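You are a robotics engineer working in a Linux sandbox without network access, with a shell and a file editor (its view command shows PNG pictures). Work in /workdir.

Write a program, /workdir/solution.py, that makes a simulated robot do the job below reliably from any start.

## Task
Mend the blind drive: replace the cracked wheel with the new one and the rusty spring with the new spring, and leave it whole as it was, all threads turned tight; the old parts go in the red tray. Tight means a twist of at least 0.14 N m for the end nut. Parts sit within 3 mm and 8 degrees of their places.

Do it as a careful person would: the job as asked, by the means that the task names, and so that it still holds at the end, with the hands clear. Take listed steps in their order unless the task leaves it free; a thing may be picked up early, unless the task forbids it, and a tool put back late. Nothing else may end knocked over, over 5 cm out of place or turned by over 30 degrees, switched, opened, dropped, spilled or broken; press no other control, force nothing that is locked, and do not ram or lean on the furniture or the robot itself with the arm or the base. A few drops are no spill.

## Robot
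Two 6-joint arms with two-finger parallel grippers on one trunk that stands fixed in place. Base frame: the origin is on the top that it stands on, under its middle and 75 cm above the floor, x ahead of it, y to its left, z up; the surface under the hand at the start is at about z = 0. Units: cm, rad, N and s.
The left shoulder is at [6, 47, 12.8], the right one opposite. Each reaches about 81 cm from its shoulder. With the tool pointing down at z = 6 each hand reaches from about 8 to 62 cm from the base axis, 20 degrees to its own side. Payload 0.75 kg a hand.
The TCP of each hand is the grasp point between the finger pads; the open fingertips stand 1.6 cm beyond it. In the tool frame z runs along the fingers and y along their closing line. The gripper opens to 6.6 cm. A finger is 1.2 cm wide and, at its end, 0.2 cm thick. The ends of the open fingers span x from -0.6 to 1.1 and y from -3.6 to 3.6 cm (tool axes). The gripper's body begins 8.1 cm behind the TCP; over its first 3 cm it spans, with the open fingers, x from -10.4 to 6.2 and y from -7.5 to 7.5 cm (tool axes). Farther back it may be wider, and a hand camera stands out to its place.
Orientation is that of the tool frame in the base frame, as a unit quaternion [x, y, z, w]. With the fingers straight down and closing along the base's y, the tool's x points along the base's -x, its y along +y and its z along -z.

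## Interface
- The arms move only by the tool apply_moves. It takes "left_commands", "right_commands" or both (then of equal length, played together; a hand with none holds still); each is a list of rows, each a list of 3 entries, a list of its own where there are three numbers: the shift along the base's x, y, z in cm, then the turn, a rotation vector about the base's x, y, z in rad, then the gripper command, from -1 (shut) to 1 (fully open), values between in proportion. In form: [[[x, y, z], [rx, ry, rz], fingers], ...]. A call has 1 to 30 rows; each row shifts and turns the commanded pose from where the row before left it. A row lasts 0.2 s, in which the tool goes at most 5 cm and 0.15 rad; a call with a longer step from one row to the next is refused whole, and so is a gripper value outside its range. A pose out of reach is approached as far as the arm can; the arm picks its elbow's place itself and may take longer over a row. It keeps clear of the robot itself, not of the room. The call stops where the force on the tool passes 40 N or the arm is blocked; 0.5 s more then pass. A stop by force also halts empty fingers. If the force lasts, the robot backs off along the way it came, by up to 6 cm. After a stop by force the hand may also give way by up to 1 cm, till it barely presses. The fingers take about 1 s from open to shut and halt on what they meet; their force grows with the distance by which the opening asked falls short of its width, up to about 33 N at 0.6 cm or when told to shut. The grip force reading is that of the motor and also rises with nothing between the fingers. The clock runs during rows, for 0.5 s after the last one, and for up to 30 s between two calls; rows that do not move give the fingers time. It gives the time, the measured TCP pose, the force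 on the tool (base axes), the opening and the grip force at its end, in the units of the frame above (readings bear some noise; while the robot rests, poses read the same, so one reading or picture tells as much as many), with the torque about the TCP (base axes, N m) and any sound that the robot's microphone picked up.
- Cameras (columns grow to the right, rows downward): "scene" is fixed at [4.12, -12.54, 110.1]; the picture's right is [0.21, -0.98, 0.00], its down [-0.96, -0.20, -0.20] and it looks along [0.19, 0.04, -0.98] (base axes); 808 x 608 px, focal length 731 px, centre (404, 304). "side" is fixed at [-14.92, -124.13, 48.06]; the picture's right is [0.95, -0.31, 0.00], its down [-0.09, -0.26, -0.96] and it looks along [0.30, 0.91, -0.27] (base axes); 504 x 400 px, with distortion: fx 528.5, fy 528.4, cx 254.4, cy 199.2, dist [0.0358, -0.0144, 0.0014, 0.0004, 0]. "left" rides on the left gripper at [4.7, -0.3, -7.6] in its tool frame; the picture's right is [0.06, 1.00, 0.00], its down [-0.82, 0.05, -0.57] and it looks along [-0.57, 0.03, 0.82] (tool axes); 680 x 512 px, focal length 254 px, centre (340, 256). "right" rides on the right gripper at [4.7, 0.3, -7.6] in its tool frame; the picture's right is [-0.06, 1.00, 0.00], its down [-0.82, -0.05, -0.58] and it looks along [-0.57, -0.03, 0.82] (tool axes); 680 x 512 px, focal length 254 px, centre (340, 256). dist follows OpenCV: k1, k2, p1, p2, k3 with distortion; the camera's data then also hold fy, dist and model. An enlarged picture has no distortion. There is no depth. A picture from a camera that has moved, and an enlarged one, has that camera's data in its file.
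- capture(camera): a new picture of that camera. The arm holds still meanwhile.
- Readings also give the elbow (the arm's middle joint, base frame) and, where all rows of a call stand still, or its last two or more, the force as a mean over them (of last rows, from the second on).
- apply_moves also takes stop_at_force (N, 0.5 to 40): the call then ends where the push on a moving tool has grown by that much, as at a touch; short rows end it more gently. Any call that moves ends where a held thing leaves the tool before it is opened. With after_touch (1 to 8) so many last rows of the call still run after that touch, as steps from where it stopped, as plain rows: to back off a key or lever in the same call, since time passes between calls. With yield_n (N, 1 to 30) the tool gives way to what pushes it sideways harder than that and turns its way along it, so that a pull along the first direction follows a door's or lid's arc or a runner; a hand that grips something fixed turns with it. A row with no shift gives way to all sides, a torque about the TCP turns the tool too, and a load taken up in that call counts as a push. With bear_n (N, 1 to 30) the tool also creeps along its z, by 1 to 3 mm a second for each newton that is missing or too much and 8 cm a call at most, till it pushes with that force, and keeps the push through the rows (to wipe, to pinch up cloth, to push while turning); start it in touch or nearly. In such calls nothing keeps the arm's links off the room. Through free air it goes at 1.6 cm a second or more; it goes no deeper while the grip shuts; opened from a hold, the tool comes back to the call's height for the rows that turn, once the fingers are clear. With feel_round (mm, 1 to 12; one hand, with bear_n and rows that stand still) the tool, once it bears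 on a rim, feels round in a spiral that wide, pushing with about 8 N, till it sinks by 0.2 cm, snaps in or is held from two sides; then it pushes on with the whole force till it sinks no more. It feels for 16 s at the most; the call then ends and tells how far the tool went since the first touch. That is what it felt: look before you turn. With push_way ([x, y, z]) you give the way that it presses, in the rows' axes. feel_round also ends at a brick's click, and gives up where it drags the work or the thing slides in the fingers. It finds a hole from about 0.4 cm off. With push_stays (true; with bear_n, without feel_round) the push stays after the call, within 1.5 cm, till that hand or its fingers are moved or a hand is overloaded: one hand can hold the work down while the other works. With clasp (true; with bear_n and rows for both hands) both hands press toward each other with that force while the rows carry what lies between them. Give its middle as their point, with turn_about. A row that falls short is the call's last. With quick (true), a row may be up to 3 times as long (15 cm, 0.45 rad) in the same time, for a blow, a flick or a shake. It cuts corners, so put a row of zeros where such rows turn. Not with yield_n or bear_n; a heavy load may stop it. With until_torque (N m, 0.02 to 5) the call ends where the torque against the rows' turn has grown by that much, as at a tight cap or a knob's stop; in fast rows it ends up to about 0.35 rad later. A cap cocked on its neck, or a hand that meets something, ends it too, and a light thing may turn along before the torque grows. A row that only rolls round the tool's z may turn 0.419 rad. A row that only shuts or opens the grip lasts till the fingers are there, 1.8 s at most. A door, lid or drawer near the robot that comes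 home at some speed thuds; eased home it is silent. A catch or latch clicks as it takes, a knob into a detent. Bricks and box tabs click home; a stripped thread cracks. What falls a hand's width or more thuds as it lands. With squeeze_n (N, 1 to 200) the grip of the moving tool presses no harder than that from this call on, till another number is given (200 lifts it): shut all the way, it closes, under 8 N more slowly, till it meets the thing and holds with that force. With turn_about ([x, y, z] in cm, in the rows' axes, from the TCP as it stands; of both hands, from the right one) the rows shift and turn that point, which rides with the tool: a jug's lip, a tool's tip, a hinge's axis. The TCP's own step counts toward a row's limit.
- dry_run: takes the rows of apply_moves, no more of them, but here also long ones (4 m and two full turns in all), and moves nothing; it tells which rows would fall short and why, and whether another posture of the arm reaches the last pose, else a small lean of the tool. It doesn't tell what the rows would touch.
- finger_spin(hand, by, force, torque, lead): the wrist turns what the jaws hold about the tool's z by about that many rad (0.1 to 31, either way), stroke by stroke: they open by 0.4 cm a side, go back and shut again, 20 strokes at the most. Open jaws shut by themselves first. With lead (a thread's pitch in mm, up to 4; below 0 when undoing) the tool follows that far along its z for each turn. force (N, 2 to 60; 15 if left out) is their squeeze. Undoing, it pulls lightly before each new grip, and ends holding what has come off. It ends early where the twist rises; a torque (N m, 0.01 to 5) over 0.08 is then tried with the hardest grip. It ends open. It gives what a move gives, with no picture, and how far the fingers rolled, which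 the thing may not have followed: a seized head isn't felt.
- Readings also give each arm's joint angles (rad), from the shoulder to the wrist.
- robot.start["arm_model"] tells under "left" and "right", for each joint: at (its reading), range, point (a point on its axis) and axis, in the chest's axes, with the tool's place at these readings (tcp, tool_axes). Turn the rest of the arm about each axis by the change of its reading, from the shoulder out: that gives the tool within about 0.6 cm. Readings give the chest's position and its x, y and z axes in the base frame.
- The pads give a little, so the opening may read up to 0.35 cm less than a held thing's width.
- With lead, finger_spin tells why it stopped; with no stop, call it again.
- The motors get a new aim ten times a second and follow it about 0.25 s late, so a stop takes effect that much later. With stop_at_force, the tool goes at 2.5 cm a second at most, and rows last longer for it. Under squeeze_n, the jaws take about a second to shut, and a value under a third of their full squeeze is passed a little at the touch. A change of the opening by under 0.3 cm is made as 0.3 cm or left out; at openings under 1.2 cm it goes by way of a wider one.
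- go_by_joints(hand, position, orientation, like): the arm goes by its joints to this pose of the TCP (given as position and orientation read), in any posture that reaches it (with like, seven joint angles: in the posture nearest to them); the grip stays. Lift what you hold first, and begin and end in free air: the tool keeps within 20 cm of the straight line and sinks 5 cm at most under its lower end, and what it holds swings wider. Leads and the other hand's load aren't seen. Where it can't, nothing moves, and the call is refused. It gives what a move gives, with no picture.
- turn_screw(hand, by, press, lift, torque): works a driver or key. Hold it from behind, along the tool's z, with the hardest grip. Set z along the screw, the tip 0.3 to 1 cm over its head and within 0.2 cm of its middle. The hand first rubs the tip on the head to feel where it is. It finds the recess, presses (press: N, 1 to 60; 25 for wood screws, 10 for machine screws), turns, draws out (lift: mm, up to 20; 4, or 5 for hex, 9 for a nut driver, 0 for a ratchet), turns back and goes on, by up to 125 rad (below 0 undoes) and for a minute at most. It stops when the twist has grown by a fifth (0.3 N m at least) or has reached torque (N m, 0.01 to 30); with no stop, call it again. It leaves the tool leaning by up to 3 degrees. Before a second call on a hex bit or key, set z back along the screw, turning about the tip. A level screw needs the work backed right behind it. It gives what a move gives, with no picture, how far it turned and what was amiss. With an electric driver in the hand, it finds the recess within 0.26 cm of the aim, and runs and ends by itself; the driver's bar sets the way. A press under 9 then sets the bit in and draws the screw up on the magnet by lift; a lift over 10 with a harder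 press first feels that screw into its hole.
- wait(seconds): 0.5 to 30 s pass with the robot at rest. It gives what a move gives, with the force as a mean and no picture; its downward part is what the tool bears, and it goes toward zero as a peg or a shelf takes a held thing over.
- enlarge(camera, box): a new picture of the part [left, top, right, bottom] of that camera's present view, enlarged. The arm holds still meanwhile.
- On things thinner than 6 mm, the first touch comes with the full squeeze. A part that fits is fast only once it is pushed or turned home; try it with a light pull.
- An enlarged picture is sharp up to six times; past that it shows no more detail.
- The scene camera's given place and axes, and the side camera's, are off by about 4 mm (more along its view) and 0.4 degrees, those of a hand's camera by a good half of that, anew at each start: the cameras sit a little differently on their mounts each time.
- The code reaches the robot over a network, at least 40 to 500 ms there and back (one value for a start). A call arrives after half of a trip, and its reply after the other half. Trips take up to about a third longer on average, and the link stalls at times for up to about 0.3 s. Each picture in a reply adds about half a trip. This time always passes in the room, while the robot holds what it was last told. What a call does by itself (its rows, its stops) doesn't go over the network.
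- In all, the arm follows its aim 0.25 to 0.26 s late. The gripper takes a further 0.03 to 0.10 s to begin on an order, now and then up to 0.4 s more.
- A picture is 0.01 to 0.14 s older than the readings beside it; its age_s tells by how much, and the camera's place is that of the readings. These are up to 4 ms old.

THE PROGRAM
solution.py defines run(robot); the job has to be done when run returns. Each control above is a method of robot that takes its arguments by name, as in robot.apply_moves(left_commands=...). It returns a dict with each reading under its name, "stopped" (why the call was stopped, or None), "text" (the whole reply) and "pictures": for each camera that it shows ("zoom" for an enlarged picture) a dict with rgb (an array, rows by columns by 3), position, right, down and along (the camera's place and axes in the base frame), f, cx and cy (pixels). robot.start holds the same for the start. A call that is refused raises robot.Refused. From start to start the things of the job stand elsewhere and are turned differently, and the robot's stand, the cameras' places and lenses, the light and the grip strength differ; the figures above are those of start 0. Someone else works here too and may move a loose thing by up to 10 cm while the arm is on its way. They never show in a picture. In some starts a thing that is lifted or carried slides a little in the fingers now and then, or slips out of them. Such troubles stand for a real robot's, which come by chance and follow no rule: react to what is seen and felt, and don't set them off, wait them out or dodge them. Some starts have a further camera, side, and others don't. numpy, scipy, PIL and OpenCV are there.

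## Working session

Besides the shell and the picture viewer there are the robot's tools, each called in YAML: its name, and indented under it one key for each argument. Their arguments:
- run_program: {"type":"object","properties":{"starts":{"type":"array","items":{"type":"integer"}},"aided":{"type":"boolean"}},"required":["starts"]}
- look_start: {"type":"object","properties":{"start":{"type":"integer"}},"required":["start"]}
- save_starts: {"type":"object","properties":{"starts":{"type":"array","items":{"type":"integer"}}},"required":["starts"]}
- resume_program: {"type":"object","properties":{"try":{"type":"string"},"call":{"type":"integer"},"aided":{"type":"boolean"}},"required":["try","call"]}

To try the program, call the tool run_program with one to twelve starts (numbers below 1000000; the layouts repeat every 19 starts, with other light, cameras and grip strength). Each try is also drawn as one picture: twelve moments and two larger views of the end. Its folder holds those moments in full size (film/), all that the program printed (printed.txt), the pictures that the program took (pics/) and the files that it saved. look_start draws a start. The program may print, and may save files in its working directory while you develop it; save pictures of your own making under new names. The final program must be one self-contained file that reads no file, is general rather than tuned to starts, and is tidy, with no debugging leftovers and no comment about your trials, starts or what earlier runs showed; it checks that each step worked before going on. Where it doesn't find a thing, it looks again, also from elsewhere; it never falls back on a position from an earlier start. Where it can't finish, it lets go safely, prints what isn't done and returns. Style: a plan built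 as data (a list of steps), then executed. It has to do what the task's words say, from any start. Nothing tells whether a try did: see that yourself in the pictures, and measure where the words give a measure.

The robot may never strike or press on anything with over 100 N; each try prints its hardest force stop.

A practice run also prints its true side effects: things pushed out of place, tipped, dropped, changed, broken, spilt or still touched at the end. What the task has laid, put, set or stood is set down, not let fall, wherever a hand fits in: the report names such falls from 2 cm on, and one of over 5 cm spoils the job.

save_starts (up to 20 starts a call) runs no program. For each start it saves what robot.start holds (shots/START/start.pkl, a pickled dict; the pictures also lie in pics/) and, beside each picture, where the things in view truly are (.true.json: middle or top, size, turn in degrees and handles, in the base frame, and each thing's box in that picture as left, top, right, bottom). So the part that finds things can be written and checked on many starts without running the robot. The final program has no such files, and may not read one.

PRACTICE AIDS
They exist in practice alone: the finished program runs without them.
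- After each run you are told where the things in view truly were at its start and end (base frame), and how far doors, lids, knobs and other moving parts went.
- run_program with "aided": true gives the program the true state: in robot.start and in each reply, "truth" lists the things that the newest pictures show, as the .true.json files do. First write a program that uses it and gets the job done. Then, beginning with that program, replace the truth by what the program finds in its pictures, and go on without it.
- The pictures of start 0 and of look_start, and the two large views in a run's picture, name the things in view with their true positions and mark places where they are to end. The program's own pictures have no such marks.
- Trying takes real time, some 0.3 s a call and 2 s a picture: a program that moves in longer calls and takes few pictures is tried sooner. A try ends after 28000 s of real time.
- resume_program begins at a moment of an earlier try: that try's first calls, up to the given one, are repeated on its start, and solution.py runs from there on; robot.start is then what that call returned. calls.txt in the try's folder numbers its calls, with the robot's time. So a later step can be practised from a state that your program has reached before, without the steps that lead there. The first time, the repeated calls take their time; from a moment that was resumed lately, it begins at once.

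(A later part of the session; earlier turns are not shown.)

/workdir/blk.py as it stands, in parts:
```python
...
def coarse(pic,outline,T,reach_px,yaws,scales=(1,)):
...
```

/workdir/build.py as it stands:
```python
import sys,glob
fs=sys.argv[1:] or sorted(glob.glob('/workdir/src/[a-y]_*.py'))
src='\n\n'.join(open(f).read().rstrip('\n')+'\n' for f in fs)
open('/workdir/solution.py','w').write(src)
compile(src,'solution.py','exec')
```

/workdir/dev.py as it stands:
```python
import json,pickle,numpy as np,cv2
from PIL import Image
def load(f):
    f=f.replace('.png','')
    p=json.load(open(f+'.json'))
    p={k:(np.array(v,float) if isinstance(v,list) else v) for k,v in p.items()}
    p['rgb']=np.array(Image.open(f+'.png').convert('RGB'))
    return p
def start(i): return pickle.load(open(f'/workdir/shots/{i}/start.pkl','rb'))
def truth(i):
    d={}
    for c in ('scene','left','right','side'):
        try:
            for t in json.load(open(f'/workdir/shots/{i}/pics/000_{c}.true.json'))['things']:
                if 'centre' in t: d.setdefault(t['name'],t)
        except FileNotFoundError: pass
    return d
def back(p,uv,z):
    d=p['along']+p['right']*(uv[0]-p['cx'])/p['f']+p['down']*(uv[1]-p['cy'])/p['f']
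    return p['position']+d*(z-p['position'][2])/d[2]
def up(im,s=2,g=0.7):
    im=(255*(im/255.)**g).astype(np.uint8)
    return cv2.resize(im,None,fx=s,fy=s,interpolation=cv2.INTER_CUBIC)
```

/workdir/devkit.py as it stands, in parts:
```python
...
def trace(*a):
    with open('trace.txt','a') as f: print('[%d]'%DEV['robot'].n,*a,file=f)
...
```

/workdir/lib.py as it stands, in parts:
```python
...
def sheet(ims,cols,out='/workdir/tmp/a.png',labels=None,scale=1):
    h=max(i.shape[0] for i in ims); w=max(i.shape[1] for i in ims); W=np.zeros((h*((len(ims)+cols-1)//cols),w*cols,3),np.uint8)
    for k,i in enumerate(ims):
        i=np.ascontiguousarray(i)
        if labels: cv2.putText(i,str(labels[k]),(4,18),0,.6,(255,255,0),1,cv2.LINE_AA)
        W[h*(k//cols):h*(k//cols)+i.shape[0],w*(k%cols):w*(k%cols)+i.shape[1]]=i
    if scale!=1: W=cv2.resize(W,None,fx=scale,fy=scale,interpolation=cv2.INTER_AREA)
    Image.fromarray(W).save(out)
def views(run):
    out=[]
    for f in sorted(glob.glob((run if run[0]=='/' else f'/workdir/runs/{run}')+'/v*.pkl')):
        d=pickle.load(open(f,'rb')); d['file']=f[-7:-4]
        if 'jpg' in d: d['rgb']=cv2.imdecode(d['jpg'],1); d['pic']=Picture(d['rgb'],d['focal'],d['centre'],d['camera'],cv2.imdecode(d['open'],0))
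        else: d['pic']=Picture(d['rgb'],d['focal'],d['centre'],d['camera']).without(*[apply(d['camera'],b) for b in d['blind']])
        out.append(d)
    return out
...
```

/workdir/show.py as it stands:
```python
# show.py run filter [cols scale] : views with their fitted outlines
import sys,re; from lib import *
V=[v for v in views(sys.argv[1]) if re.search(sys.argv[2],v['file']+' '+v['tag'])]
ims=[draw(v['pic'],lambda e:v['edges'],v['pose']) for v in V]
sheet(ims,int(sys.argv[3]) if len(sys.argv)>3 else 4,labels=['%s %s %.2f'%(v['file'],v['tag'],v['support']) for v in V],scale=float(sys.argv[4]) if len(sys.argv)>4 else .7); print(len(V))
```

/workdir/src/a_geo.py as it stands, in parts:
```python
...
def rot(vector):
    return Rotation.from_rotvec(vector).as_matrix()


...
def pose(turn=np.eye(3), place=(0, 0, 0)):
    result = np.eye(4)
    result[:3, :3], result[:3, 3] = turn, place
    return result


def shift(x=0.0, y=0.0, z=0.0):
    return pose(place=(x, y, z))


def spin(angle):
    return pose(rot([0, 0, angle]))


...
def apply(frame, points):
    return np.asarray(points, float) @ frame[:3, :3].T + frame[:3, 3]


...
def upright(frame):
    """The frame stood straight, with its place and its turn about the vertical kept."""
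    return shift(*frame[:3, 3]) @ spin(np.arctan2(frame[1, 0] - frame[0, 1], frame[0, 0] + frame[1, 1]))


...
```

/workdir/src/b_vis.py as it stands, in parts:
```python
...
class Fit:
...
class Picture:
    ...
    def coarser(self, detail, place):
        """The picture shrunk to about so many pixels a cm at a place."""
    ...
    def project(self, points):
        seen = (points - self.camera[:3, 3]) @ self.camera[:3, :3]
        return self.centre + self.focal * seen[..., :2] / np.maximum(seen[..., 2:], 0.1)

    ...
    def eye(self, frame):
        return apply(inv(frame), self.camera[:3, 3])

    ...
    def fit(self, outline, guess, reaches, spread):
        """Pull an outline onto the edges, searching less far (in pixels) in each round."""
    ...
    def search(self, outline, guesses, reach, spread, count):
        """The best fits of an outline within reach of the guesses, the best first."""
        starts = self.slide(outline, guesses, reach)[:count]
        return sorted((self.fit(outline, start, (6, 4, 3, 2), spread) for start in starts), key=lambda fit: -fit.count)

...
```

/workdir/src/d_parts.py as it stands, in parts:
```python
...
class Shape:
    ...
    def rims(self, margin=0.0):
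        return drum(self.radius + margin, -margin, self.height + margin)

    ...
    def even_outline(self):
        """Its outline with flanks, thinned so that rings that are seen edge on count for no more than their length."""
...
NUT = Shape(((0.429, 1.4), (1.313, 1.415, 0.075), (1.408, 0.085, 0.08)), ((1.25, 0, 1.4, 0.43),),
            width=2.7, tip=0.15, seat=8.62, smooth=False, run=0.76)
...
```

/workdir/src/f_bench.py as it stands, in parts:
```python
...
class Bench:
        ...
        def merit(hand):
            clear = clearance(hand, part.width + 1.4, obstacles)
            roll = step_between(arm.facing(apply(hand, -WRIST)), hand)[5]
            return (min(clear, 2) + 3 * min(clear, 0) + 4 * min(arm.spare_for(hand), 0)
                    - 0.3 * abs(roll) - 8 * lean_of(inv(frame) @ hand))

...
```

```bash
cd /workdir; cut -c1-220 runs/030_start7617/trace.txt | grep -v "truth" | awk '/===== end nut unknown/{f=1} f' | head -110; grep truth runs/030_start7617/trace.txt | grep -o "^\[[0-9]*\]\|nut [^|]*" | paste - - | tail -50 | head -40;  python3 show.py 030_start7617 'nut' 6 .45
```

```text
[513] ===== end nut unknown -> pin
[514] l move [27.77 43.69 21.  ]  miss [-3.4 -0.5  1.9 -0.3 -1.  -0. ] F [ 3. -0.  1.] open 6.6
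[516]    see end nut find_part 0.35 91 at [19.77 37.22  0.5 ] tilt [6.6 8.6] off [-3.8 -1.3 -1.1 -8.8  6.6 -1.3]
[516]    see end nut find_part 0.33 85 at [19.67 37.46  0.27] tilt [12.2  5. ] off [-4.8  1.2 -3.4 -4.6 -0.2  2.3]
[517]    see end nut find_part 0.54 163 at [17.31  6.32  1.78] tilt [ -3.3 -14.7] off [ 1.1 -1.8 11.5 14.8 -3.4  0.7]
[517]    see end nut find_part 0.56 169 at [17.32  6.37  1.63] tilt [ -2.9 -14.9] off [ 1.2 -1.3 10.   4.1  3.2  1.3]
[517] ===== end nut table -> pin
[517]    hand_for [17.2   6.5   2.41] z [-0.  0. -1.] lean 0.00 to part 0.00 clear 1.5 spare 0.2
[519] l move [17.2   6.5   9.41]  miss [ 0.2  1.8 -8.4  0.9  0.6  0.3] F [0. 0. 1.] open 6.6
[520]    lies end nut (array([17.71,  6.13,  1.51]), 'axis', array([0.02, 0.01, 1.  ]), 'tilt 1')
[521] l move [17.69  6.13  7.  ]  miss [ 1.6  0.1 -0.9  0.1  0.2  0.1] F [-1.  0.  1.] open 6.6
[522]    see end nut where_it_stands 0.52 129 at [17.71  6.07  0.66] tilt [-0.1  0.2] off [ 0.2 -0.6 -1.5 -0.2 -0.1  0.1]
[522]    see end nut where_it_stands 0.45 123 at [17.38  6.08  0.89] tilt [19.3 -0.6] off [-3.2 -0.5  0.8 -2.6  7.7  4.9]
[523] l move [17.71  6.07  4.39]  miss [ 0.8 -0.   0.4  0.   0.  -0.3] F [ 1. -0.  2.] open 4.15
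[524] l move [17.71  6.07  3.34]  miss [-0.6  0.9 -0.6  0.   0.  -0.3] F [ 0. -1.  2.] open 4.15
[525] l move [17.71  6.07  2.74]  miss [-0.5 -0.4  0.  -0.1  0.  -0.1] F [-0.  0.  1.] open 4.15
[526] l move [17.71  6.07  2.44]  miss [-0.2  0.8 -0.   0.   0.  -0. ] F [-0. -0.  1.] open 4.15
[527] l fingers (0,) 2.7
[528] l move [17.69  6.16  6.4 ]  miss [ 1.4 -0.2 -0.4 -0.  -0.2  0.1] F [-0.  0. -3.] open 2.7
[528] ===== end nut hand -> pin
[529] l move [26.93  8.42 16.46]  miss [-0.5 -0.5  0.2  0.4 -0.   0. ] F [-2.  4. -2.] open 2.7
[530]    see block 0.93 261 at [26.92  8.44  0.63] tilt [ 0.3 -0.1] off [ 0.6 -0.3  0.3  0.1  0.3  0. ]
[530]    see end nut see_in_hand 0.64 140 at [27.06  8.03 14.17] tilt [-1.3  2.5] off [ 2.1 -4.6 -0.3 -3.  -1.2  0.3]
[530]    see end nut see_in_hand 0.62 137 at [27.06  8.03 14.17] tilt [-1.3  2.6] off [ 2.1 -4.6 -0.3  7.4  3.5  0.4]
[531] l move [26.77  8.75 14.46]  miss [ 1.4 -0.3  0.7  0.1 -0.2 -0.1] F [-1. -0.  1.] open 2.7
[532] l move [26.77  8.75 13.86]  miss [ 0.1  1.1 -0.6  0.2 -0.1 -0. ] F [ 1. -1.  2.] open 2.7
[533]    see block 0.93 223 at [26.87  8.44  0.59] tilt [ 0.4 -0.1] off [ 0.3 -0.2 -0.2  0.1  0.4 -0. ]
[533]    see end nut see_in_hand 0.65 142 at [26.89  8.64 11.53] tilt [ 0.7 -0.3] off [-0.3  0.1  0.3  0.1  0.9 -0.4]
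[533]    see end nut see_in_hand 0.60 130 at [26.89  8.63 11.53] tilt [0.9 0.6] off [-0.4  0.1  0.3  9.6  5.7 -0.6]
[534] l move [26.73  8.72 13.64]  miss [ 0.2 -0.  -1.2 -0.   0.  -0. ] F [ 1. -3.  0.] open 2.7
[535] l move [26.73  8.72 13.44]  miss [ 0.  -0.1 -0.3 -0.   0.  -0. ] F [ 3. -2.  1.] open 2.7
[536] l move [26.73  8.72 13.34]  miss [ 0.1 -0.3 -0.7 -0.1  0.1 -0. ] F [ 2. -3.  1.] open 2.7
[537] l move [26.73  8.72 12.86] touch miss [-0.7 -0.4 -0.5  0.1  0.1 -0.1] F [0. 0. 2.] open 2.7
[538] l move [26.73  8.72 12.45] touch miss [-0.5 -0.  -0.3 -0.  -0.1 -0. ] F [ 0. -1.  2.] open 2.7
[539] l move [26.73  8.72 12.05] touch miss [-0.3 -0.6  0.3 -0.  -0.1 -0. ] F [-0. -1.  2.] open 2.7
[540] l move [26.73  8.72 11.64] touch miss [-0.6 -0.5 -0.2 -0.  -0.1 -0. ] F [-1. -2.  2.] open 2.7
[541] l move [26.73  8.72 11.24] touch miss [-0.6 -0.7  2.6 -0.  -0.1 -0.1] F [-0. -0.  8.] open 2.7
[541] ===== recover
[542] l fingers (0,) 2.7
[543] l move [26.67  8.66 16.5 ] touch miss [ 1.2  0.3 -1.   0.2  0.1  0.3] F [-0. -1. -2.] open 2.7
[543] ===== end nut hand -> pin
[544]    spot [14.  27.6  0.6]
[545] l move [13.9  27.92  7.36]  miss [-1.  -1.6  1.5 -0.1 -0.2  0.1] F [-0.  0.  2.] open 2.7
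[546] l move [13.9  27.92  3.86]  miss [ 0.2  0.2 -0.1 -0.1 -0.2  0.1] F [-1. -1.  1.] open 2.7
[547] l move [13.9  27.92  2.96] touch miss [-0.1  0.6 -0.2 -0.  -0.1  0.1] F [-1. -0.  2.] open 2.7
[548] l move [13.9  27.92  2.66] touch miss [-0.4  0.8 -0.2  0.1 -0.1 -0.1] F [-0. -1.  2.] open 2.7
[549] l move [13.9  27.92  2.36] touch miss [-0.2  0.8 -0.3  0.1 -0.1 -0.1] F [-1. -1.  2.] open 2.7
[550] l move [13.9  27.92  2.06] touch miss [-0.   0.6  1.8  0.  -0.2 -0.1] F [-1.  2. 10.] open 2.7
[551] l move [13.9  27.92  1.76] touch miss [ 0.2  0.3  2.5  0.  -0.2 -0.1] F [-2.  2. 15.] open 2.7
[552] l move [13.9  27.92  1.46] touch miss [ 0.   0.1  3.1 -0.2 -0.3 -0.2] F [-2.  2. 15.] open 2.7
[552] ===== recover
[553] l fingers (0,) 2.7
[554] l move [13.9  27.93 16.5 ] touch miss [ 1.5  0.5  2.1 -0.3 -0.5  0.5] F [ 0.  0. -3.] open 2.7
[554] ===== end nut hand -> pin
[555]    spot [29.2 22.4  0.6]
[556] l move [28.96 22.63  7.36]  miss [ 0.4  0.9 -0.3  0.5  0.1  0. ] F [-0.  0.  1.] open 2.7
[557] l move [28.96 22.63  3.86]  miss [-0.4  1.   0.1 -0.2 -0.2  0. ] F [ 0. -1.  2.] open 2.7
[558] l move [28.96 22.63  2.96] touch miss [-0.8  1.1 -0.7  0.3  0.2  0. ] F [-0.  0.  1.] open 2.7
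[559] l move [28.96 22.63  2.66] touch miss [-0.5  0.6 -0.3  0.3  0.2  0. ] F [-1.  1.  2.] open 2.7
[560] l move [28.96 22.63  2.36] touch miss [ 0.1  0.3  0.2  0.2  0.  -0.1] F [0. 0. 1.] open 2.7
[561] l move [28.96 22.63  2.06] touch miss [0.2 0.2 2.8 0.1 0.1 0. ] F [-1.  1. 11.] open 2.7
[562] l move [28.96 22.63  1.76] touch miss [ 0.5 -0.1  5.  -0.2 -0.2  0. ] F [-2.  3. 14.] open 2.7
[564] l fingers (4.0,) 4.01
[565] l move [29.01 22.6   4.5 ]  miss [ 1.7 -1.1  1.1 -0.1 -0.3  0.1] F [ 1. -0. -2.] open 4.01
[566] l move [29.26 22.37  7.  ]  miss [ 0.2 -0.4 -1.1  0.3 -0.1 -0.1] F [ 0. -0.  2.] open 6.6
[567]    see end nut where_it_stands 0.60 150 at [29.33 22.62  0.77] tilt [-0.5  1.2] off [ 0.6  2.5  7.8 -1.2 -0.5  1.1]
[567]    see end nut where_it_stands 0.47 128 at [29.42 22.04  0.4 ] tilt [-4.1 19.3] off [ 1.6 -3.3  4.  -8.9  2.2 -0.2]
[567] ===== end nut table -> pin
[568] l move [29.33 22.62  7.  ]  miss [-0.1  1.  -0.1  0.2 -0.   0. ] F [-0. -0.  2.] open 6.6
[569]    see end nut where_it_stands 0.59 145 at [29.17 22.6   0.87] tilt [-0.2  0.2] off [-1.5 -0.2  1.  -0.2 -0.2  4.2]
[569]    see end nut where_it_stands 0.55 138 at [29.38 22.42  0.56] tilt [-5.4  4.4] off [ 0.5 -2.  -2.1  6.4  1.1  0.1]
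[570] l move [29.17 22.6   4.6 ]  miss [-0.   1.5  0.1  0.1  0.1  0.1] F [1. 0. 2.] open 4.22
[571] l move [29.17 22.6   3.55]  miss [ 0.4  0.1 -0.5  0.1 -0.1  0.2] F [-0. -1.  2.] open 4.22
[572] l move [29.17 22.6   2.95]  miss [ 0.9 -0.2  0.5  0.  -0.  -0. ] F [2. 0. 2.] open 4.22
[573] l move [29.17 22.6   2.65]  miss [-0.4 -0.1 -0.3 -0.1 -0.1  0.2] F [-0. -1.  2.] open 4.22
[574] l fingers (0,) 2.75
[575] l move [29.16 22.63  6.61]  miss [ 0.7 -0.3 -0.1  0.1  0.1  0. ] F [ 0.  1. -3.] open 2.75
[575] ===== end nut hand -> pin
[576] l move [26.86  8.45 16.45]  miss [ 0.6  0.8 -1.7 -0.   0.  -0.4] F [-2.  3. -1.] open 2.75
[577]    see block 0.93 262 at [26.89  8.46  0.57] tilt [ 0.4 -0.2] off [ 0.8  0.1 -0.3  0.2  0.4  0. ]
[577]    see end nut see_in_hand 0.66 140 at [26.95  8.34 14.16] tilt [-1.2  2.8] off [ 1.  -2.1  1.5 -3.  -1.3  1. ]
[577]    see end nut see_in_hand 0.64 134 at [26.95  8.34 14.17] tilt [-1.   3.6] off [ 0.9 -2.1  1.6  6.6  3.8  0.7]
[578] l move [26.78  8.54 14.27]  miss [ 0.7 -0.9  1.9 -0.1 -0.3 -0.2] F [-1.  3.  0.] open 2.75
[579] l move [26.78  8.54 13.67]  miss [ 0.5  0.4 -0.6  0.   0.2  0. ] F [ 0. -1.  1.] open 2.75
[580]    see block 0.91 223 at [26.8   8.41  0.62] tilt [ 0.3 -0. ] off [ 0.  -0.1  0.2  0.   0.3 -0.1]
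[580]    see end nut see_in_hand 0.63 134 at [26.87  8.57 11.56] tilt [0.4 0.3] off [-0.1  0.3  0.6 -0.4  0.3 -1.1]
[580]    see end nut see_in_hand 0.60 130 at [26.88  8.6  11.57] tilt [-0.4 -3.6] off [-0.1  0.6  0.7 -7.  -5.2 -0.9]
[581] l move [26.78  8.48 13.42]  miss [ 0.2  0.  -0.8  0.2  0.1 -0.1] F [-2.  2. -1.] open 2.75
[582] l move [26.78  8.48 13.22]  miss [-0.1 -0.7  1.1  0.   0.  -0.2] F [ 2. -4.  0.] open 2.75
[583] l move [26.78  8.48 13.12]  miss [-0.6 -0.  -1.   0.1  0.1 -0.2] F [ 2. -5. -1.] open 2.75
[584] l move [26.78  8.48 12.61] touch miss [-0.4 -0.5 -0.2 -0.1 -0.   0.2] F [-2.  0.  1.] open 2.75
[585] l move [26.78  8.48 12.21] touch miss [-0.1 -0.5  0.2 -0.  -0.1 -0. ] F [-0. -2.  2.] open 2.75
[586] l move [26.78  8.48 11.81] touch miss [-0.1 -0.6 -0.7  0.   0.  -0.2] F [ 0. -2.  2.] open 2.75
[587] l move [26.78  8.48 11.41] touch miss [-0.5 -0.3 -0.3 -0.1  0.1  0. ] F [-1. -1.  2.] open 2.75
[588] l move [26.78  8.48 11.02] touch miss [-0.7 -0.6  3.  -0.1  0.1 -0. ] F [-0.  0.  7.] open 2.75
[588] ===== recover
[589] l fingers (0,) 2.75
[590] l move [26.71  8.42 16.5 ] touch miss [ 0.7  0.9 -1.6  0.2  0.1  0.3] F [ 0. -1. -2.] open 2.75
[590] ===== end nut hand -> pin
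[591]    spot [14.8 23.6  0.6]
[592] l move [14.75 23.69  7.14]  miss [ 0.2 -1.8  0.4 -0.2 -0.2 -0.4] F [ 1. -0.  1.] open 2.75
[593] l move [14.75 23.69  3.64]  miss [-0.8  1.2 -0.3  0.  -0.1  0. ] F [ 0. -1.  2.] open 2.75
[594] l move [14.75 23.69  2.74] touch miss [-0.6  0.1  0.3 -0.1  0.   0.1] F [-0.  0.  2.] open 2.75
[595] l move [14.75 23.69  2.44] touch miss [ 0.5  0.6  0.8 -0.1 -0.   0. ] F [ 0. -0.  2.] open 2.75
[596] l move [14.75 23.69  2.14] touch miss [-0.1  0.4  0.9  0.  -0.2  0.2] F [ 1. -0.  2.] open 2.75
[597] l move [14.75 23.69  1.84] touch miss [-0.3  0.2  2.6 -0.2 -0.2  0.2] F [-1.  1.  7.] open 2.75
[598] l move [14.75 23.69  1.54] touch miss [-0.1 -0.1  4.3 -0.2 -0.3 -0. ] F [-2.  3. 16.] open 2.75
[600] l fingers (4.0,) 4.05
[601] l move [14.8  23.7   4.22]  miss [ 0.2  0.8  1.8 -0.5 -0.2  0.2] F [ 1.  0. -3.] open 4.05
[602] l move [14.86 23.6   7.  ]  miss [ 0.8  1.5  0.9  0.1 -0.1  0.2] F [-0. -1. -2.] open 6.6
[431]	nut [17.1, 6.0, 0.7] y125 t180 
[442]	nut [17.1, 6.0, 0.7] y125 t180 
[444]	nut [17.1, 6.0, 0.7] y125 t180 
[446]	nut [17.1, 6.0, 0.7] y125 t180 
[454]	nut [17.1, 6.0, 0.7] y125 t180 
[457]	nut [17.1, 6.0, 0.7] y125 t180 
[483]	nut [17.1, 6.0, 0.7] y125 t180 
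[485]	nut [17.1, 6.0, 0.7] y125 t180 
[493]	nut [17.1, 6.0, 0.7] y125 t180 
[496]	nut [17.1, 6.0, 0.7] y125 t180 
[513]	nut [17.1, 6.0, 0.7] y125 t180 
[515]	nut [17.1, 6.0, 0.7] y125 t180 
[516]	nut [17.1, 6.0, 0.7] y125 t180 
[517]	nut [17.1, 6.0, 0.7] y125 t180 
[520]	nut [17.1, 6.0, 0.7] y125 t180 
[522]	nut [17.1, 6.0, 0.7] y125 t180 
[530]	nut [26.8, 7.9, 14.9] y-114 t179 
[533]	nut [26.7, 8.5, 12.2] y-114 t177 
[544]	nut [26.7, 8.3, 14.9] y-114 t179 
[555]	nut [13.7, 27.5, 15.7] y-123 t179 
[567]	nut [29.1, 22.4, 1.3] y-93 t180 
[569]	nut [29.1, 22.4, 1.3] y-93 t180 
[577]	nut [26.8, 8.3, 14.9] y-121 t180 
[580]	nut [26.7, 8.4, 12.2] y-121 t177 
[591]	nut [26.6, 8.4, 15.0] y-120 t178 
[613]	nut [26.8, 8.2, 14.6] y-127 t180 
[616]	nut [26.7, 8.4, 12.3] y-127 t177 
[628]	nut [26.7, 8.4, 14.9] y-126 t178 
[640]	nut [14.7, 23.4, 0.7] y-127 t180 
[642]	nut [14.7, 23.4, 0.7] y-127 t180 
[650]	nut [26.7, 8.0, 14.4] y-119 t179 
[653]	nut [26.7, 8.5, 12.3] y-119 t177 
[665]	nut [26.7, 8.3, 14.5] y-119 t179 
[678]	nut [14.7, 23.4, 0.7] y-128 t180 
[680]	nut [14.7, 23.4, 0.7] y-128 t180 
[688]	nut [26.7, 8.1, 14.5] y-118 t179 
[691]	nut [26.7, 8.4, 12.2] y-118 t177 
[702]	nut [26.7, 8.3, 14.7] y-118 t178 
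[715]	nut [14.6, 23.5, 0.7] y-116 t180 
[717]	nut [14.6, 23.5, 0.7] y-116 t180 
61
```

View /workdir/tmp/a.png

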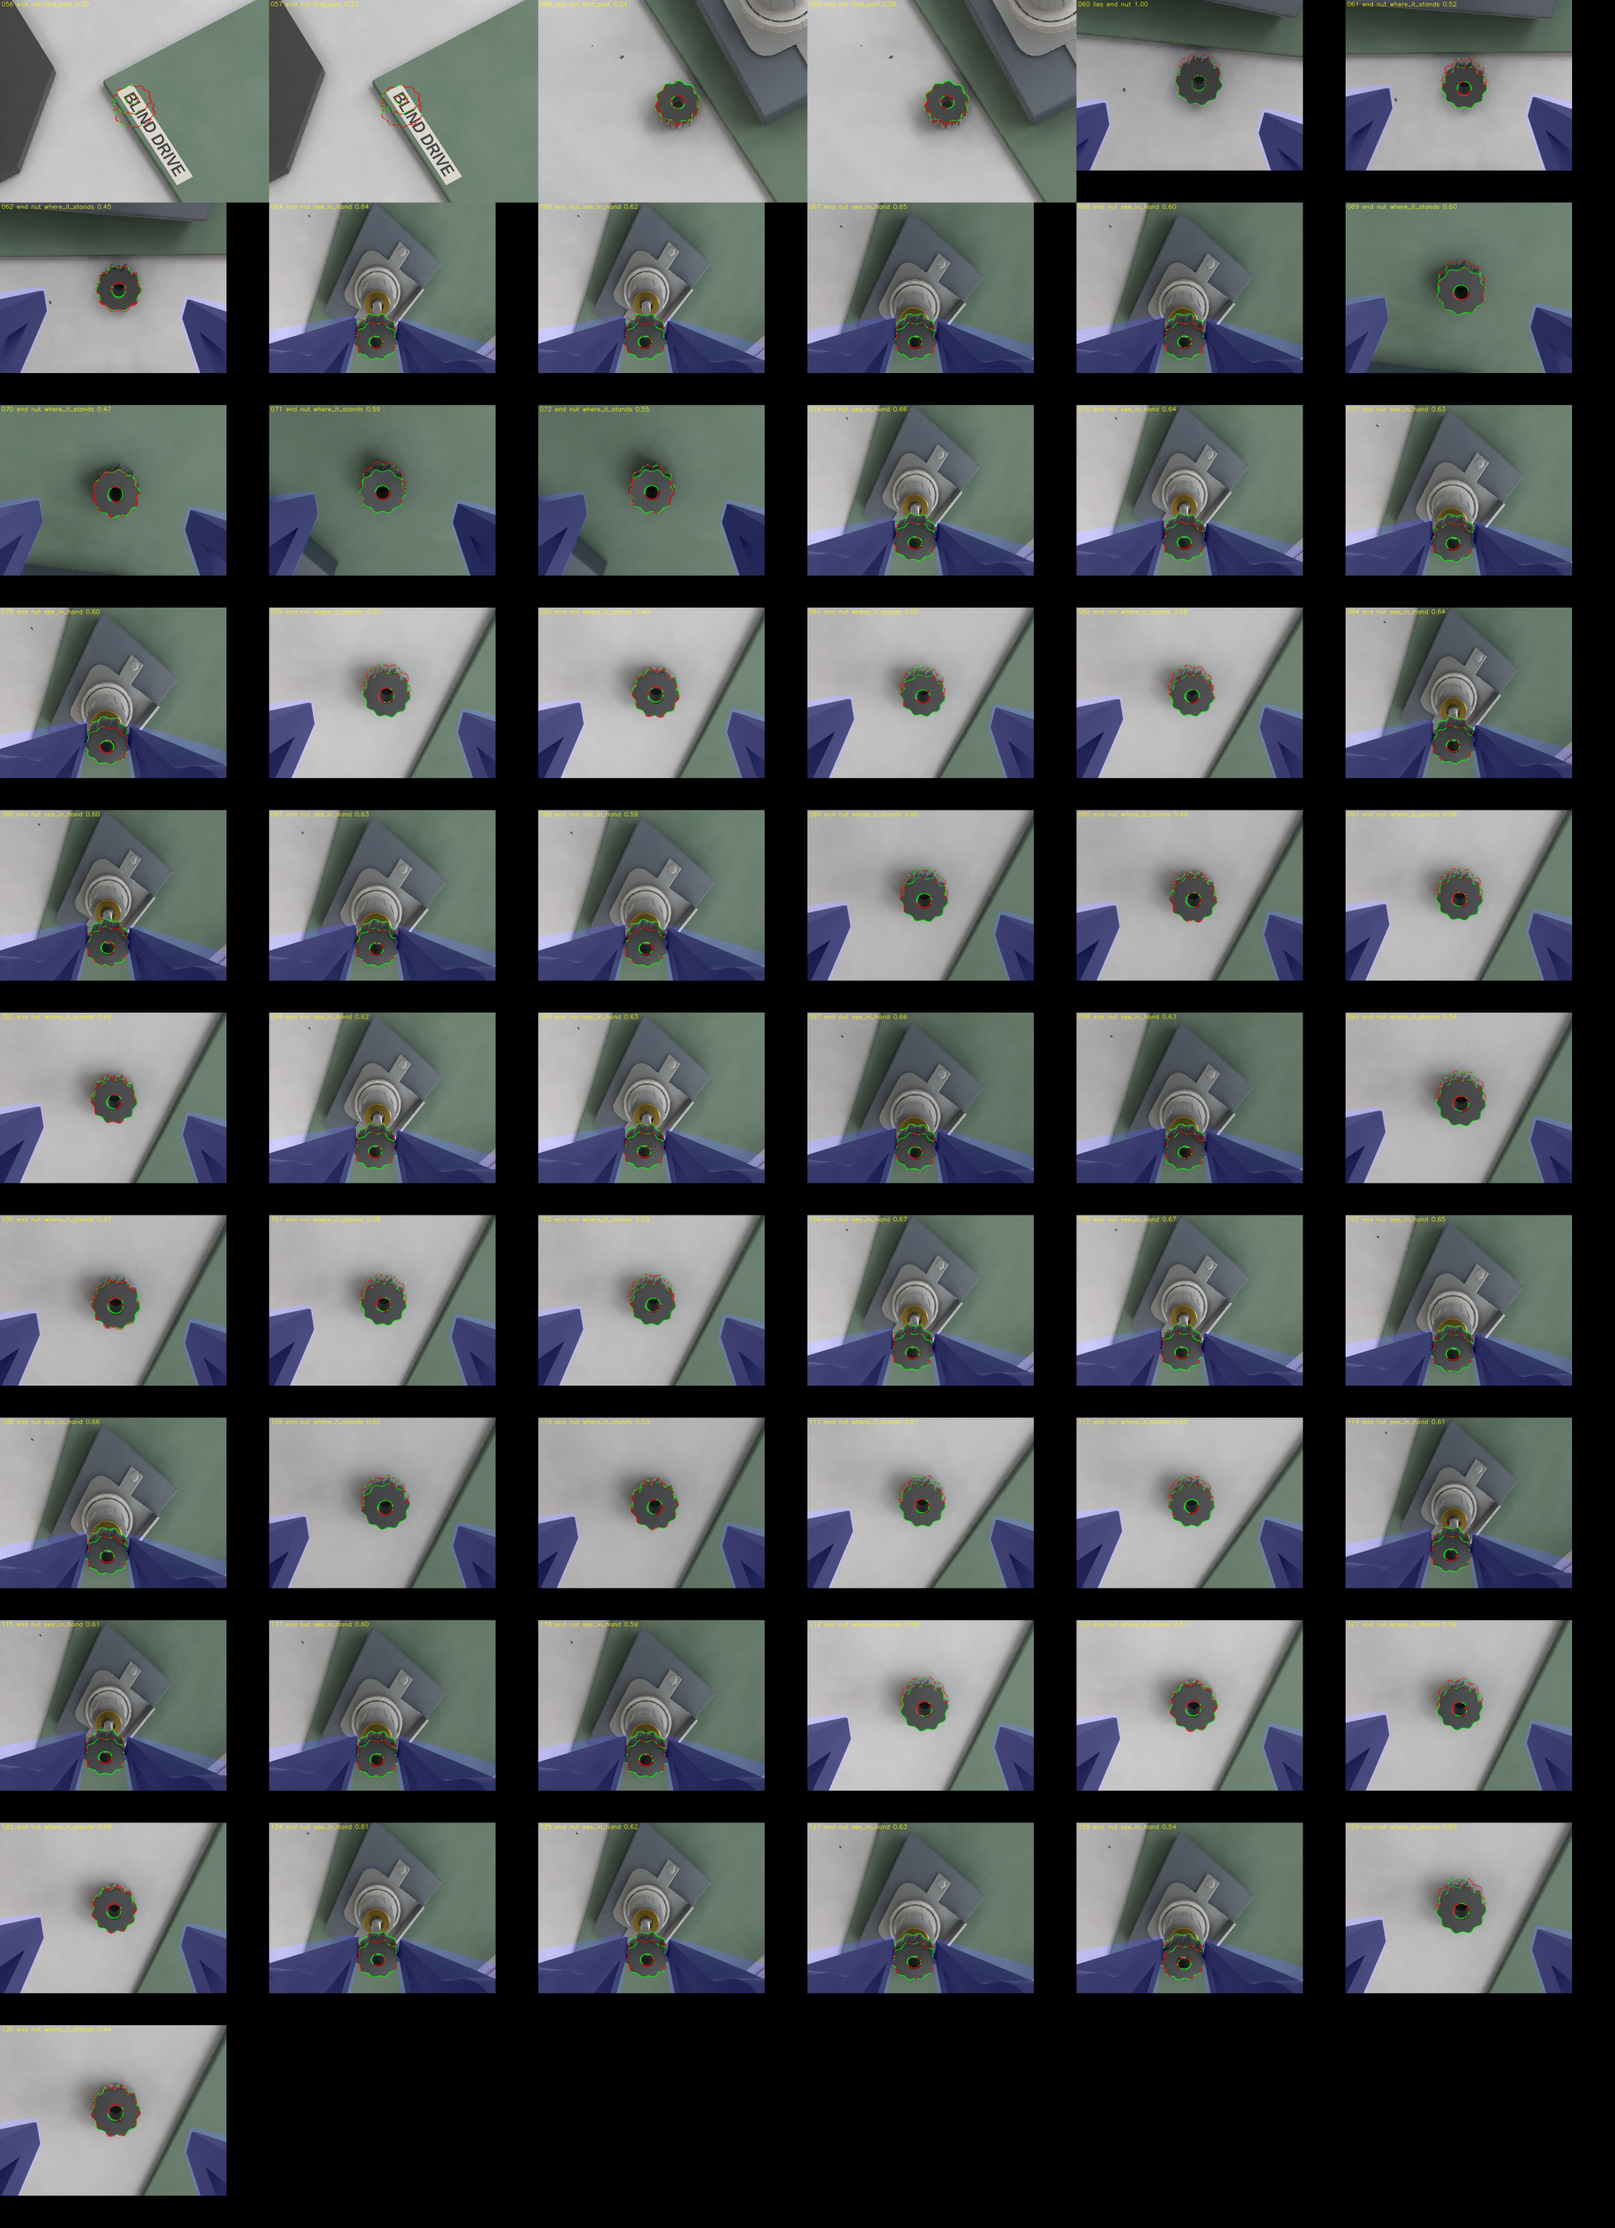

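```bash
cd /workdir && cat lib.py; cat > tmp/nutflip.py <<'EOF'
import sys; sys.path.insert(0,'/workdir')
from lib import *
import glob,os
FL=shift(z=1.5)@pose(rot([np.pi,0,0]))
ol=NUT.even_outline()
def best(pic,T,flip):
    mid=apply(T,(0,0,.7)); coarse,fine=(pic.coarser(d/NUT.radius,mid) for d in (24,60))
    G=[upright(T)@spin(a)@(FL if flip else np.eye(4)) for a in np.arange(8)*np.pi/40]
    sp=(.5,.5,.5,.15,.15,.3)
    fits=[fine.fit(ol,f.pose,(5,4,3,2),sp) for f in coarse.search(ol,G,2.5,sp,8)[:4]]
    return max(fits,key=Fit.merit)
for run in sys.argv[1:]:
    V=[v for v in views(run) if 'end nut' in v['tag'] and any(k in v['tag'] for k in('inspect','where_it','lies'))]
    last=None
    for v in V:
        if v['call']==last: continue
        last=v['call']; a,b=(best(v['pic'],v['pose'],f) for f in(0,1))
        print(run,v['file'],'up %.2f %d z %.2f | down %.2f %d z %.2f'%(a.support,a.count,apply(a.pose,(0,0,.75))[2],b.support,b.count,apply(b.pose,(0,0,.75))[2]),'ratio %.2f'%(b.merit()/a.merit()))
EOF
python3 build.py; python3 tmp/nutflip.py 030_start7617 025_start7600 025_start7603 025_start7604 025_start7607 025_start7610 025_start7617
```

```text
import glob,pickle,json,sys
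for _f in sorted(glob.glob('/workdir/src/[a-y]_*.py')): exec(compile(open(_f).read(),_f,'exec'),globals())
from dev import start,truth,load,up
from PIL import Image
np.set_printoptions(suppress=True,linewidth=200,precision=3)
def draw(pic,outline,T,sc=1,g=0.7,col=(0,255,0),im=None):
    if im is None:
        im=(255*(pic.rgb/255.)**g).astype(np.uint8); im[...,2]=np.where(pic.open>0,im[...,2],np.minimum(im[...,2].astype(int)+50,255)); im=cv2.resize(im,None,fx=sc,fy=sc,interpolation=cv2.INTER_CUBIC)
    if outline is None: return im
    _,px,n=pic.trace(outline,T)
    if len(px)==0: return im
    o,s=pic.edges_across(px,n,2); ok=((abs(o)<1)&(s>1.5)).any(1)
    for u,k in zip(px,ok): cv2.circle(im,tuple(np.round(((u+.5)*sc-.5)*8).astype(int)),8,col if k else (255,0,0),-1,cv2.LINE_AA,3)
    return im
def sheet(ims,cols,out='/workdir/tmp/a.png',labels=None,scale=1):
    h=max(i.shape[0] for i in ims); w=max(i.shape[1] for i in ims); W=np.zeros((h*((len(ims)+cols-1)//cols),w*cols,3),np.uint8)
    for k,i in enumerate(ims):
        i=np.ascontiguousarray(i)
        if labels: cv2.putText(i,str(labels[k]),(4,18),0,.6,(255,255,0),1,cv2.LINE_AA)
        W[h*(k//cols):h*(k//cols)+i.shape[0],w*(k%cols):w*(k%cols)+i.shape[1]]=i
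    if scale!=1: W=cv2.resize(W,None,fx=scale,fy=scale,interpolation=cv2.INTER_AREA)
    Image.fromarray(W).save(out)
def views(run):
    out=[]
    for f in sorted(glob.glob((run if run[0]=='/' else f'/workdir/runs/{run}')+'/v*.pkl')):
        d=pickle.load(open(f,'rb')); d['file']=f[-7:-4]
        if 'jpg' in d: d['rgb']=cv2.imdecode(d['jpg'],1); d['pic']=Picture(d['rgb'],d['focal'],d['centre'],d['camera'],cv2.imdecode(d['open'],0))
        else: d['pic']=Picture(d['rgb'],d['focal'],d['centre'],d['camera']).without(*[apply(d['camera'],b) for b in d['blind']])
        out.append(d)
    return out
def g7(im): return (255*(im/255.)**.7).astype(np.uint8)

def tr(i,name): return [x for c in('scene','left','right','side') for x in json.load(open(f'/workdir/shots/{i}/pics/000_{c}.true.json'))['things'] if x['name']==name and 'centre' in x][0]
def trT(i,name):
    t=tr(i,name); return shift(*t['centre'][:2],t['foot_top_z'][0])@spin(np.radians(t['yaw']))
def scatter(x,y,c,title='',size=(640,520)):
    im=np.full((size[1],size[0],3),255,np.uint8); x,y=np.asarray(x,float),np.asarray(y,float)
    def ax(v,n):
        lo,hi=v.min(),v.max(); st=10**np.floor(np.log10((hi-lo)/4)); st*=[1,2,5,10][np.searchsorted([1.2,2.5,6],(hi-lo)/8/st)]
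        return (lambda u:(u-lo)/(hi-lo)*(n-70)+45),np.arange(np.ceil(lo/st),hi/st+1e-9)*st
    fx,tx=ax(x,size[0]); fy,ty=ax(y,size[1])
    for t in tx: cv2.line(im,(int(fx(t)),0),(int(fx(t)),size[1]-30),(225,)*3); cv2.putText(im,'%.3g'%t,(int(fx(t))-10,size[1]-12),0,.4,(0,0,0),1,cv2.LINE_AA)
    for t in ty: cv2.line(im,(35,size[1]-int(fy(t))),(size[0],size[1]-int(fy(t))),(225,)*3); cv2.putText(im,'%.3g'%t,(2,size[1]-int(fy(t))+4),0,.4,(0,0,0),1,cv2.LINE_AA)
    for u,v,k in zip(fx(x),fy(y),c): cv2.circle(im,(int(u),size[1]-int(v)),2,dict(g=(0,160,0),r=(230,0,0),b=(0,0,255),k=(0,0,0),y=(220,170,0))[k],-1,cv2.LINE_AA)
    cv2.putText(im,title,(50,14),0,.5,(0,0,0),1,cv2.LINE_AA); return im
030_start7617 060 up 0.56 62 z 1.47 | down 0.66 76 z 0.58 ratio 1.45
030_start7617 061 up 0.56 83 z 1.49 | down 0.63 74 z 0.61 ratio 0.99
030_start7617 069 up 0.72 105 z 1.48 | down 0.71 81 z 0.83 ratio 0.76
030_start7617 071 up 0.68 96 z 1.49 | down 0.73 82 z 0.91 ratio 0.92
030_start7617 079 up 0.63 91 z 1.36 | down 0.69 77 z 0.48 ratio 0.92
030_start7617 081 up 0.60 84 z 1.19 | down 0.69 75 z 0.50 ratio 1.03
030_start7617 089 up 0.64 90 z 1.36 | down 0.71 82 z 0.48 ratio 1.01
030_start7617 091 up 0.60 89 z 1.32 | down 0.71 78 z 0.46 ratio 1.03
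030_start7617 099 up 0.62 90 z 1.37 | down 0.74 84 z 0.48 ratio 1.10
030_start7617 101 up 0.62 92 z 1.36 | down 0.71 80 z 0.48 ratio 1.01
030_start7617 109 up 0.67 91 z 1.38 | down 0.72 84 z 0.51 ratio 1.00
030_start7617 111 up 0.65 97 z 1.40 | down 0.72 79 z 0.51 ratio 0.91
030_start7617 119 up 0.71 104 z 1.36 | down 0.67 79 z 0.48 ratio 0.71
030_start7617 121 up 0.65 88 z 1.41 | down 0.71 80 z 0.49 ratio 1.00
030_start7617 129 up 0.63 92 z 1.40 | down 0.67 78 z 0.51 ratio 0.89
025_start7600 021 up 0.68 95 z 1.32 | down 0.74 86 z 1.20 ratio 0.98
025_start7600 101 up 0.56 80 z 1.61 | down 0.71 80 z 1.19 ratio 1.27
025_start7603 021 up 0.62 95 z 1.31 | down 0.79 86 z 1.11 ratio 1.14
025_start7603 101 up 0.81 122 z 1.45 | down 0.66 77 z 1.12 ratio 0.51
025_start7604 021 up 0.78 111 z 1.23 | down 0.65 72 z 0.87 ratio 0.55
025_start7604 101 up 0.83 118 z 1.25 | down 0.64 77 z 0.85 ratio 0.51
025_start7607 021 up 0.83 121 z 1.31 | down 0.63 73 z 0.98 ratio 0.46
025_start7607 097 up 0.82 118 z 1.27 | down 0.70 81 z 1.00 ratio 0.59
025_start7610 021 up 0.86 123 z 1.42 | down 0.60 73 z 1.06 ratio 0.42
025_start7610 097 up 0.87 126 z 1.40 | down 0.63 73 z 1.07 ratio 0.42
025_start7617 021 up 0.79 119 z 1.29 | down 0.68 77 z 0.80 ratio 0.56
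025_start7617 097 up 0.86 126 z 1.28 | down 0.62 75 z 0.87 ratio 0.43
```

```bash
cd /workdir && cat > tmp/nutlook.py <<'EOF'
import sys; sys.path.insert(0,'/workdir')
from lib import *
ims=[];L=[]
for run,fs in(('030_start7617',['069','071','077','087']),('025_start7617',None)):
    V=[v for v in views(run) if 'end nut' in v['tag']]
    if fs: V=[v for v in V if v['file'] in fs]
    else: V=[v for v in V if v['file'] in('021','097')]+[v for v in V if 'hand' in v['tag']][-3::2]
    for v in V:
        px=v['pic'].project(apply(v['pose'],NUT.rims(.3))); lo=np.maximum(px.min(0),0).astype(int); hi=px.max(0).astype(int)
        c=v['rgb'][lo[1]:hi[1],lo[0]:hi[0]]; c=(255*np.clip(c/130.,0,1)**.8).astype(np.uint8)
        ims.append(cv2.resize(c,None,fx=420/max(c.shape),fy=420/max(c.shape),interpolation=cv2.INTER_CUBIC)); L.append(run[:3]+' '+v['file'])
sheet(ims,4,labels=L)
EOF
python3 tmp/nutlook.py
```

```text
(no output)
```

View /workdir/tmp/a.png

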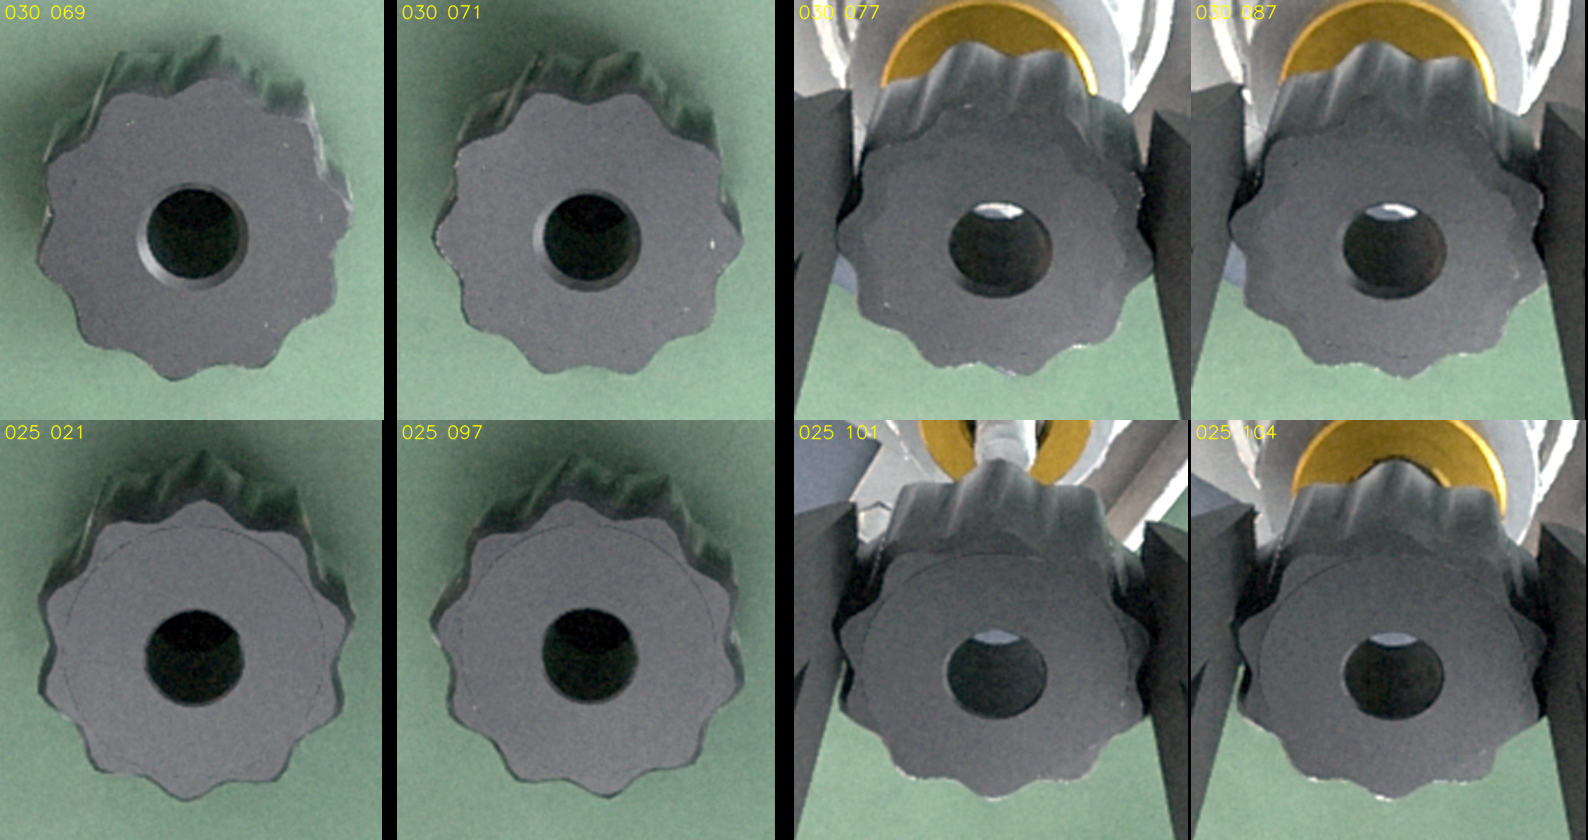

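```bash
cd /workdir && cat > tmp/nuth.py <<'EOF'
import glob,re
for f in sorted(glob.glob('/workdir/runs/0[123]*/trace.txt')):
    L=open(f).read().split('\n'); on=False
    for l in L:
        if '=====' in l:
            if on and last is not None and ref is not None: print(f.split('/')[3],'%.2f'%(10.48+last-ref),end=' | ')
            on='end nut hand -> pin' in l; ref=last=None; done=False
        m=re.search(r'move \[([^\]]*)\] (touch)? *miss \[([^\]]*)\]',l)
        if on and m and not done:
            z=float(m[1].split()[2]); d=float(m[3].split()[2])/10
            if m[2]: last=z+d
            elif last is None: ref=z if z>12 else None
        if 'fingers' in l: done=True
EOF
python3 tmp/nuth.py
```

```text
013_start19 10.21 | 014_start2 9.45 | 016_start24 9.37 | 016_start28 9.38 | 016_start29 9.29 | 016_start41 9.40 | 016_start45 9.36 | 016_start57 9.40 | 019_start101 9.44 | 019_start122 9.36 | 019_start144 9.38 | 019_start164 9.35 | 019_start184 9.33 | 019_start204 9.37 | 019_start224 9.39 | 019_start264 9.40 | 019_start327 9.42 | 021_start4997 9.36 | 021_start4998 9.35 | 021_start4999 9.37 | 021_start5000 9.40 | 021_start5002 9.38 | 021_start5003 9.39 | 021_start5005 9.38 | 021_start5006 9.44 | 021_start5007 9.32 | 021_start5008 9.42 | 025_start7600 9.34 | 025_start7603 9.40 | 025_start7604 9.37 | 025_start7607 9.38 | 025_start7610 9.36 | 025_start7612 9.40 | 025_start7613 9.39 | 025_start7614 9.41 | 025_start7615 9.36 | 025_start7616 9.36 | 025_start7617 9.40 | 025_start7618 9.37 | 030_start7617 8.64 | 030_start7617 8.68 | 030_start7617 8.65 | 030_start7617 8.63 | 030_start7617 8.66 | 030_start7617 8.62 | 030_start7617 8.67 | 
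```

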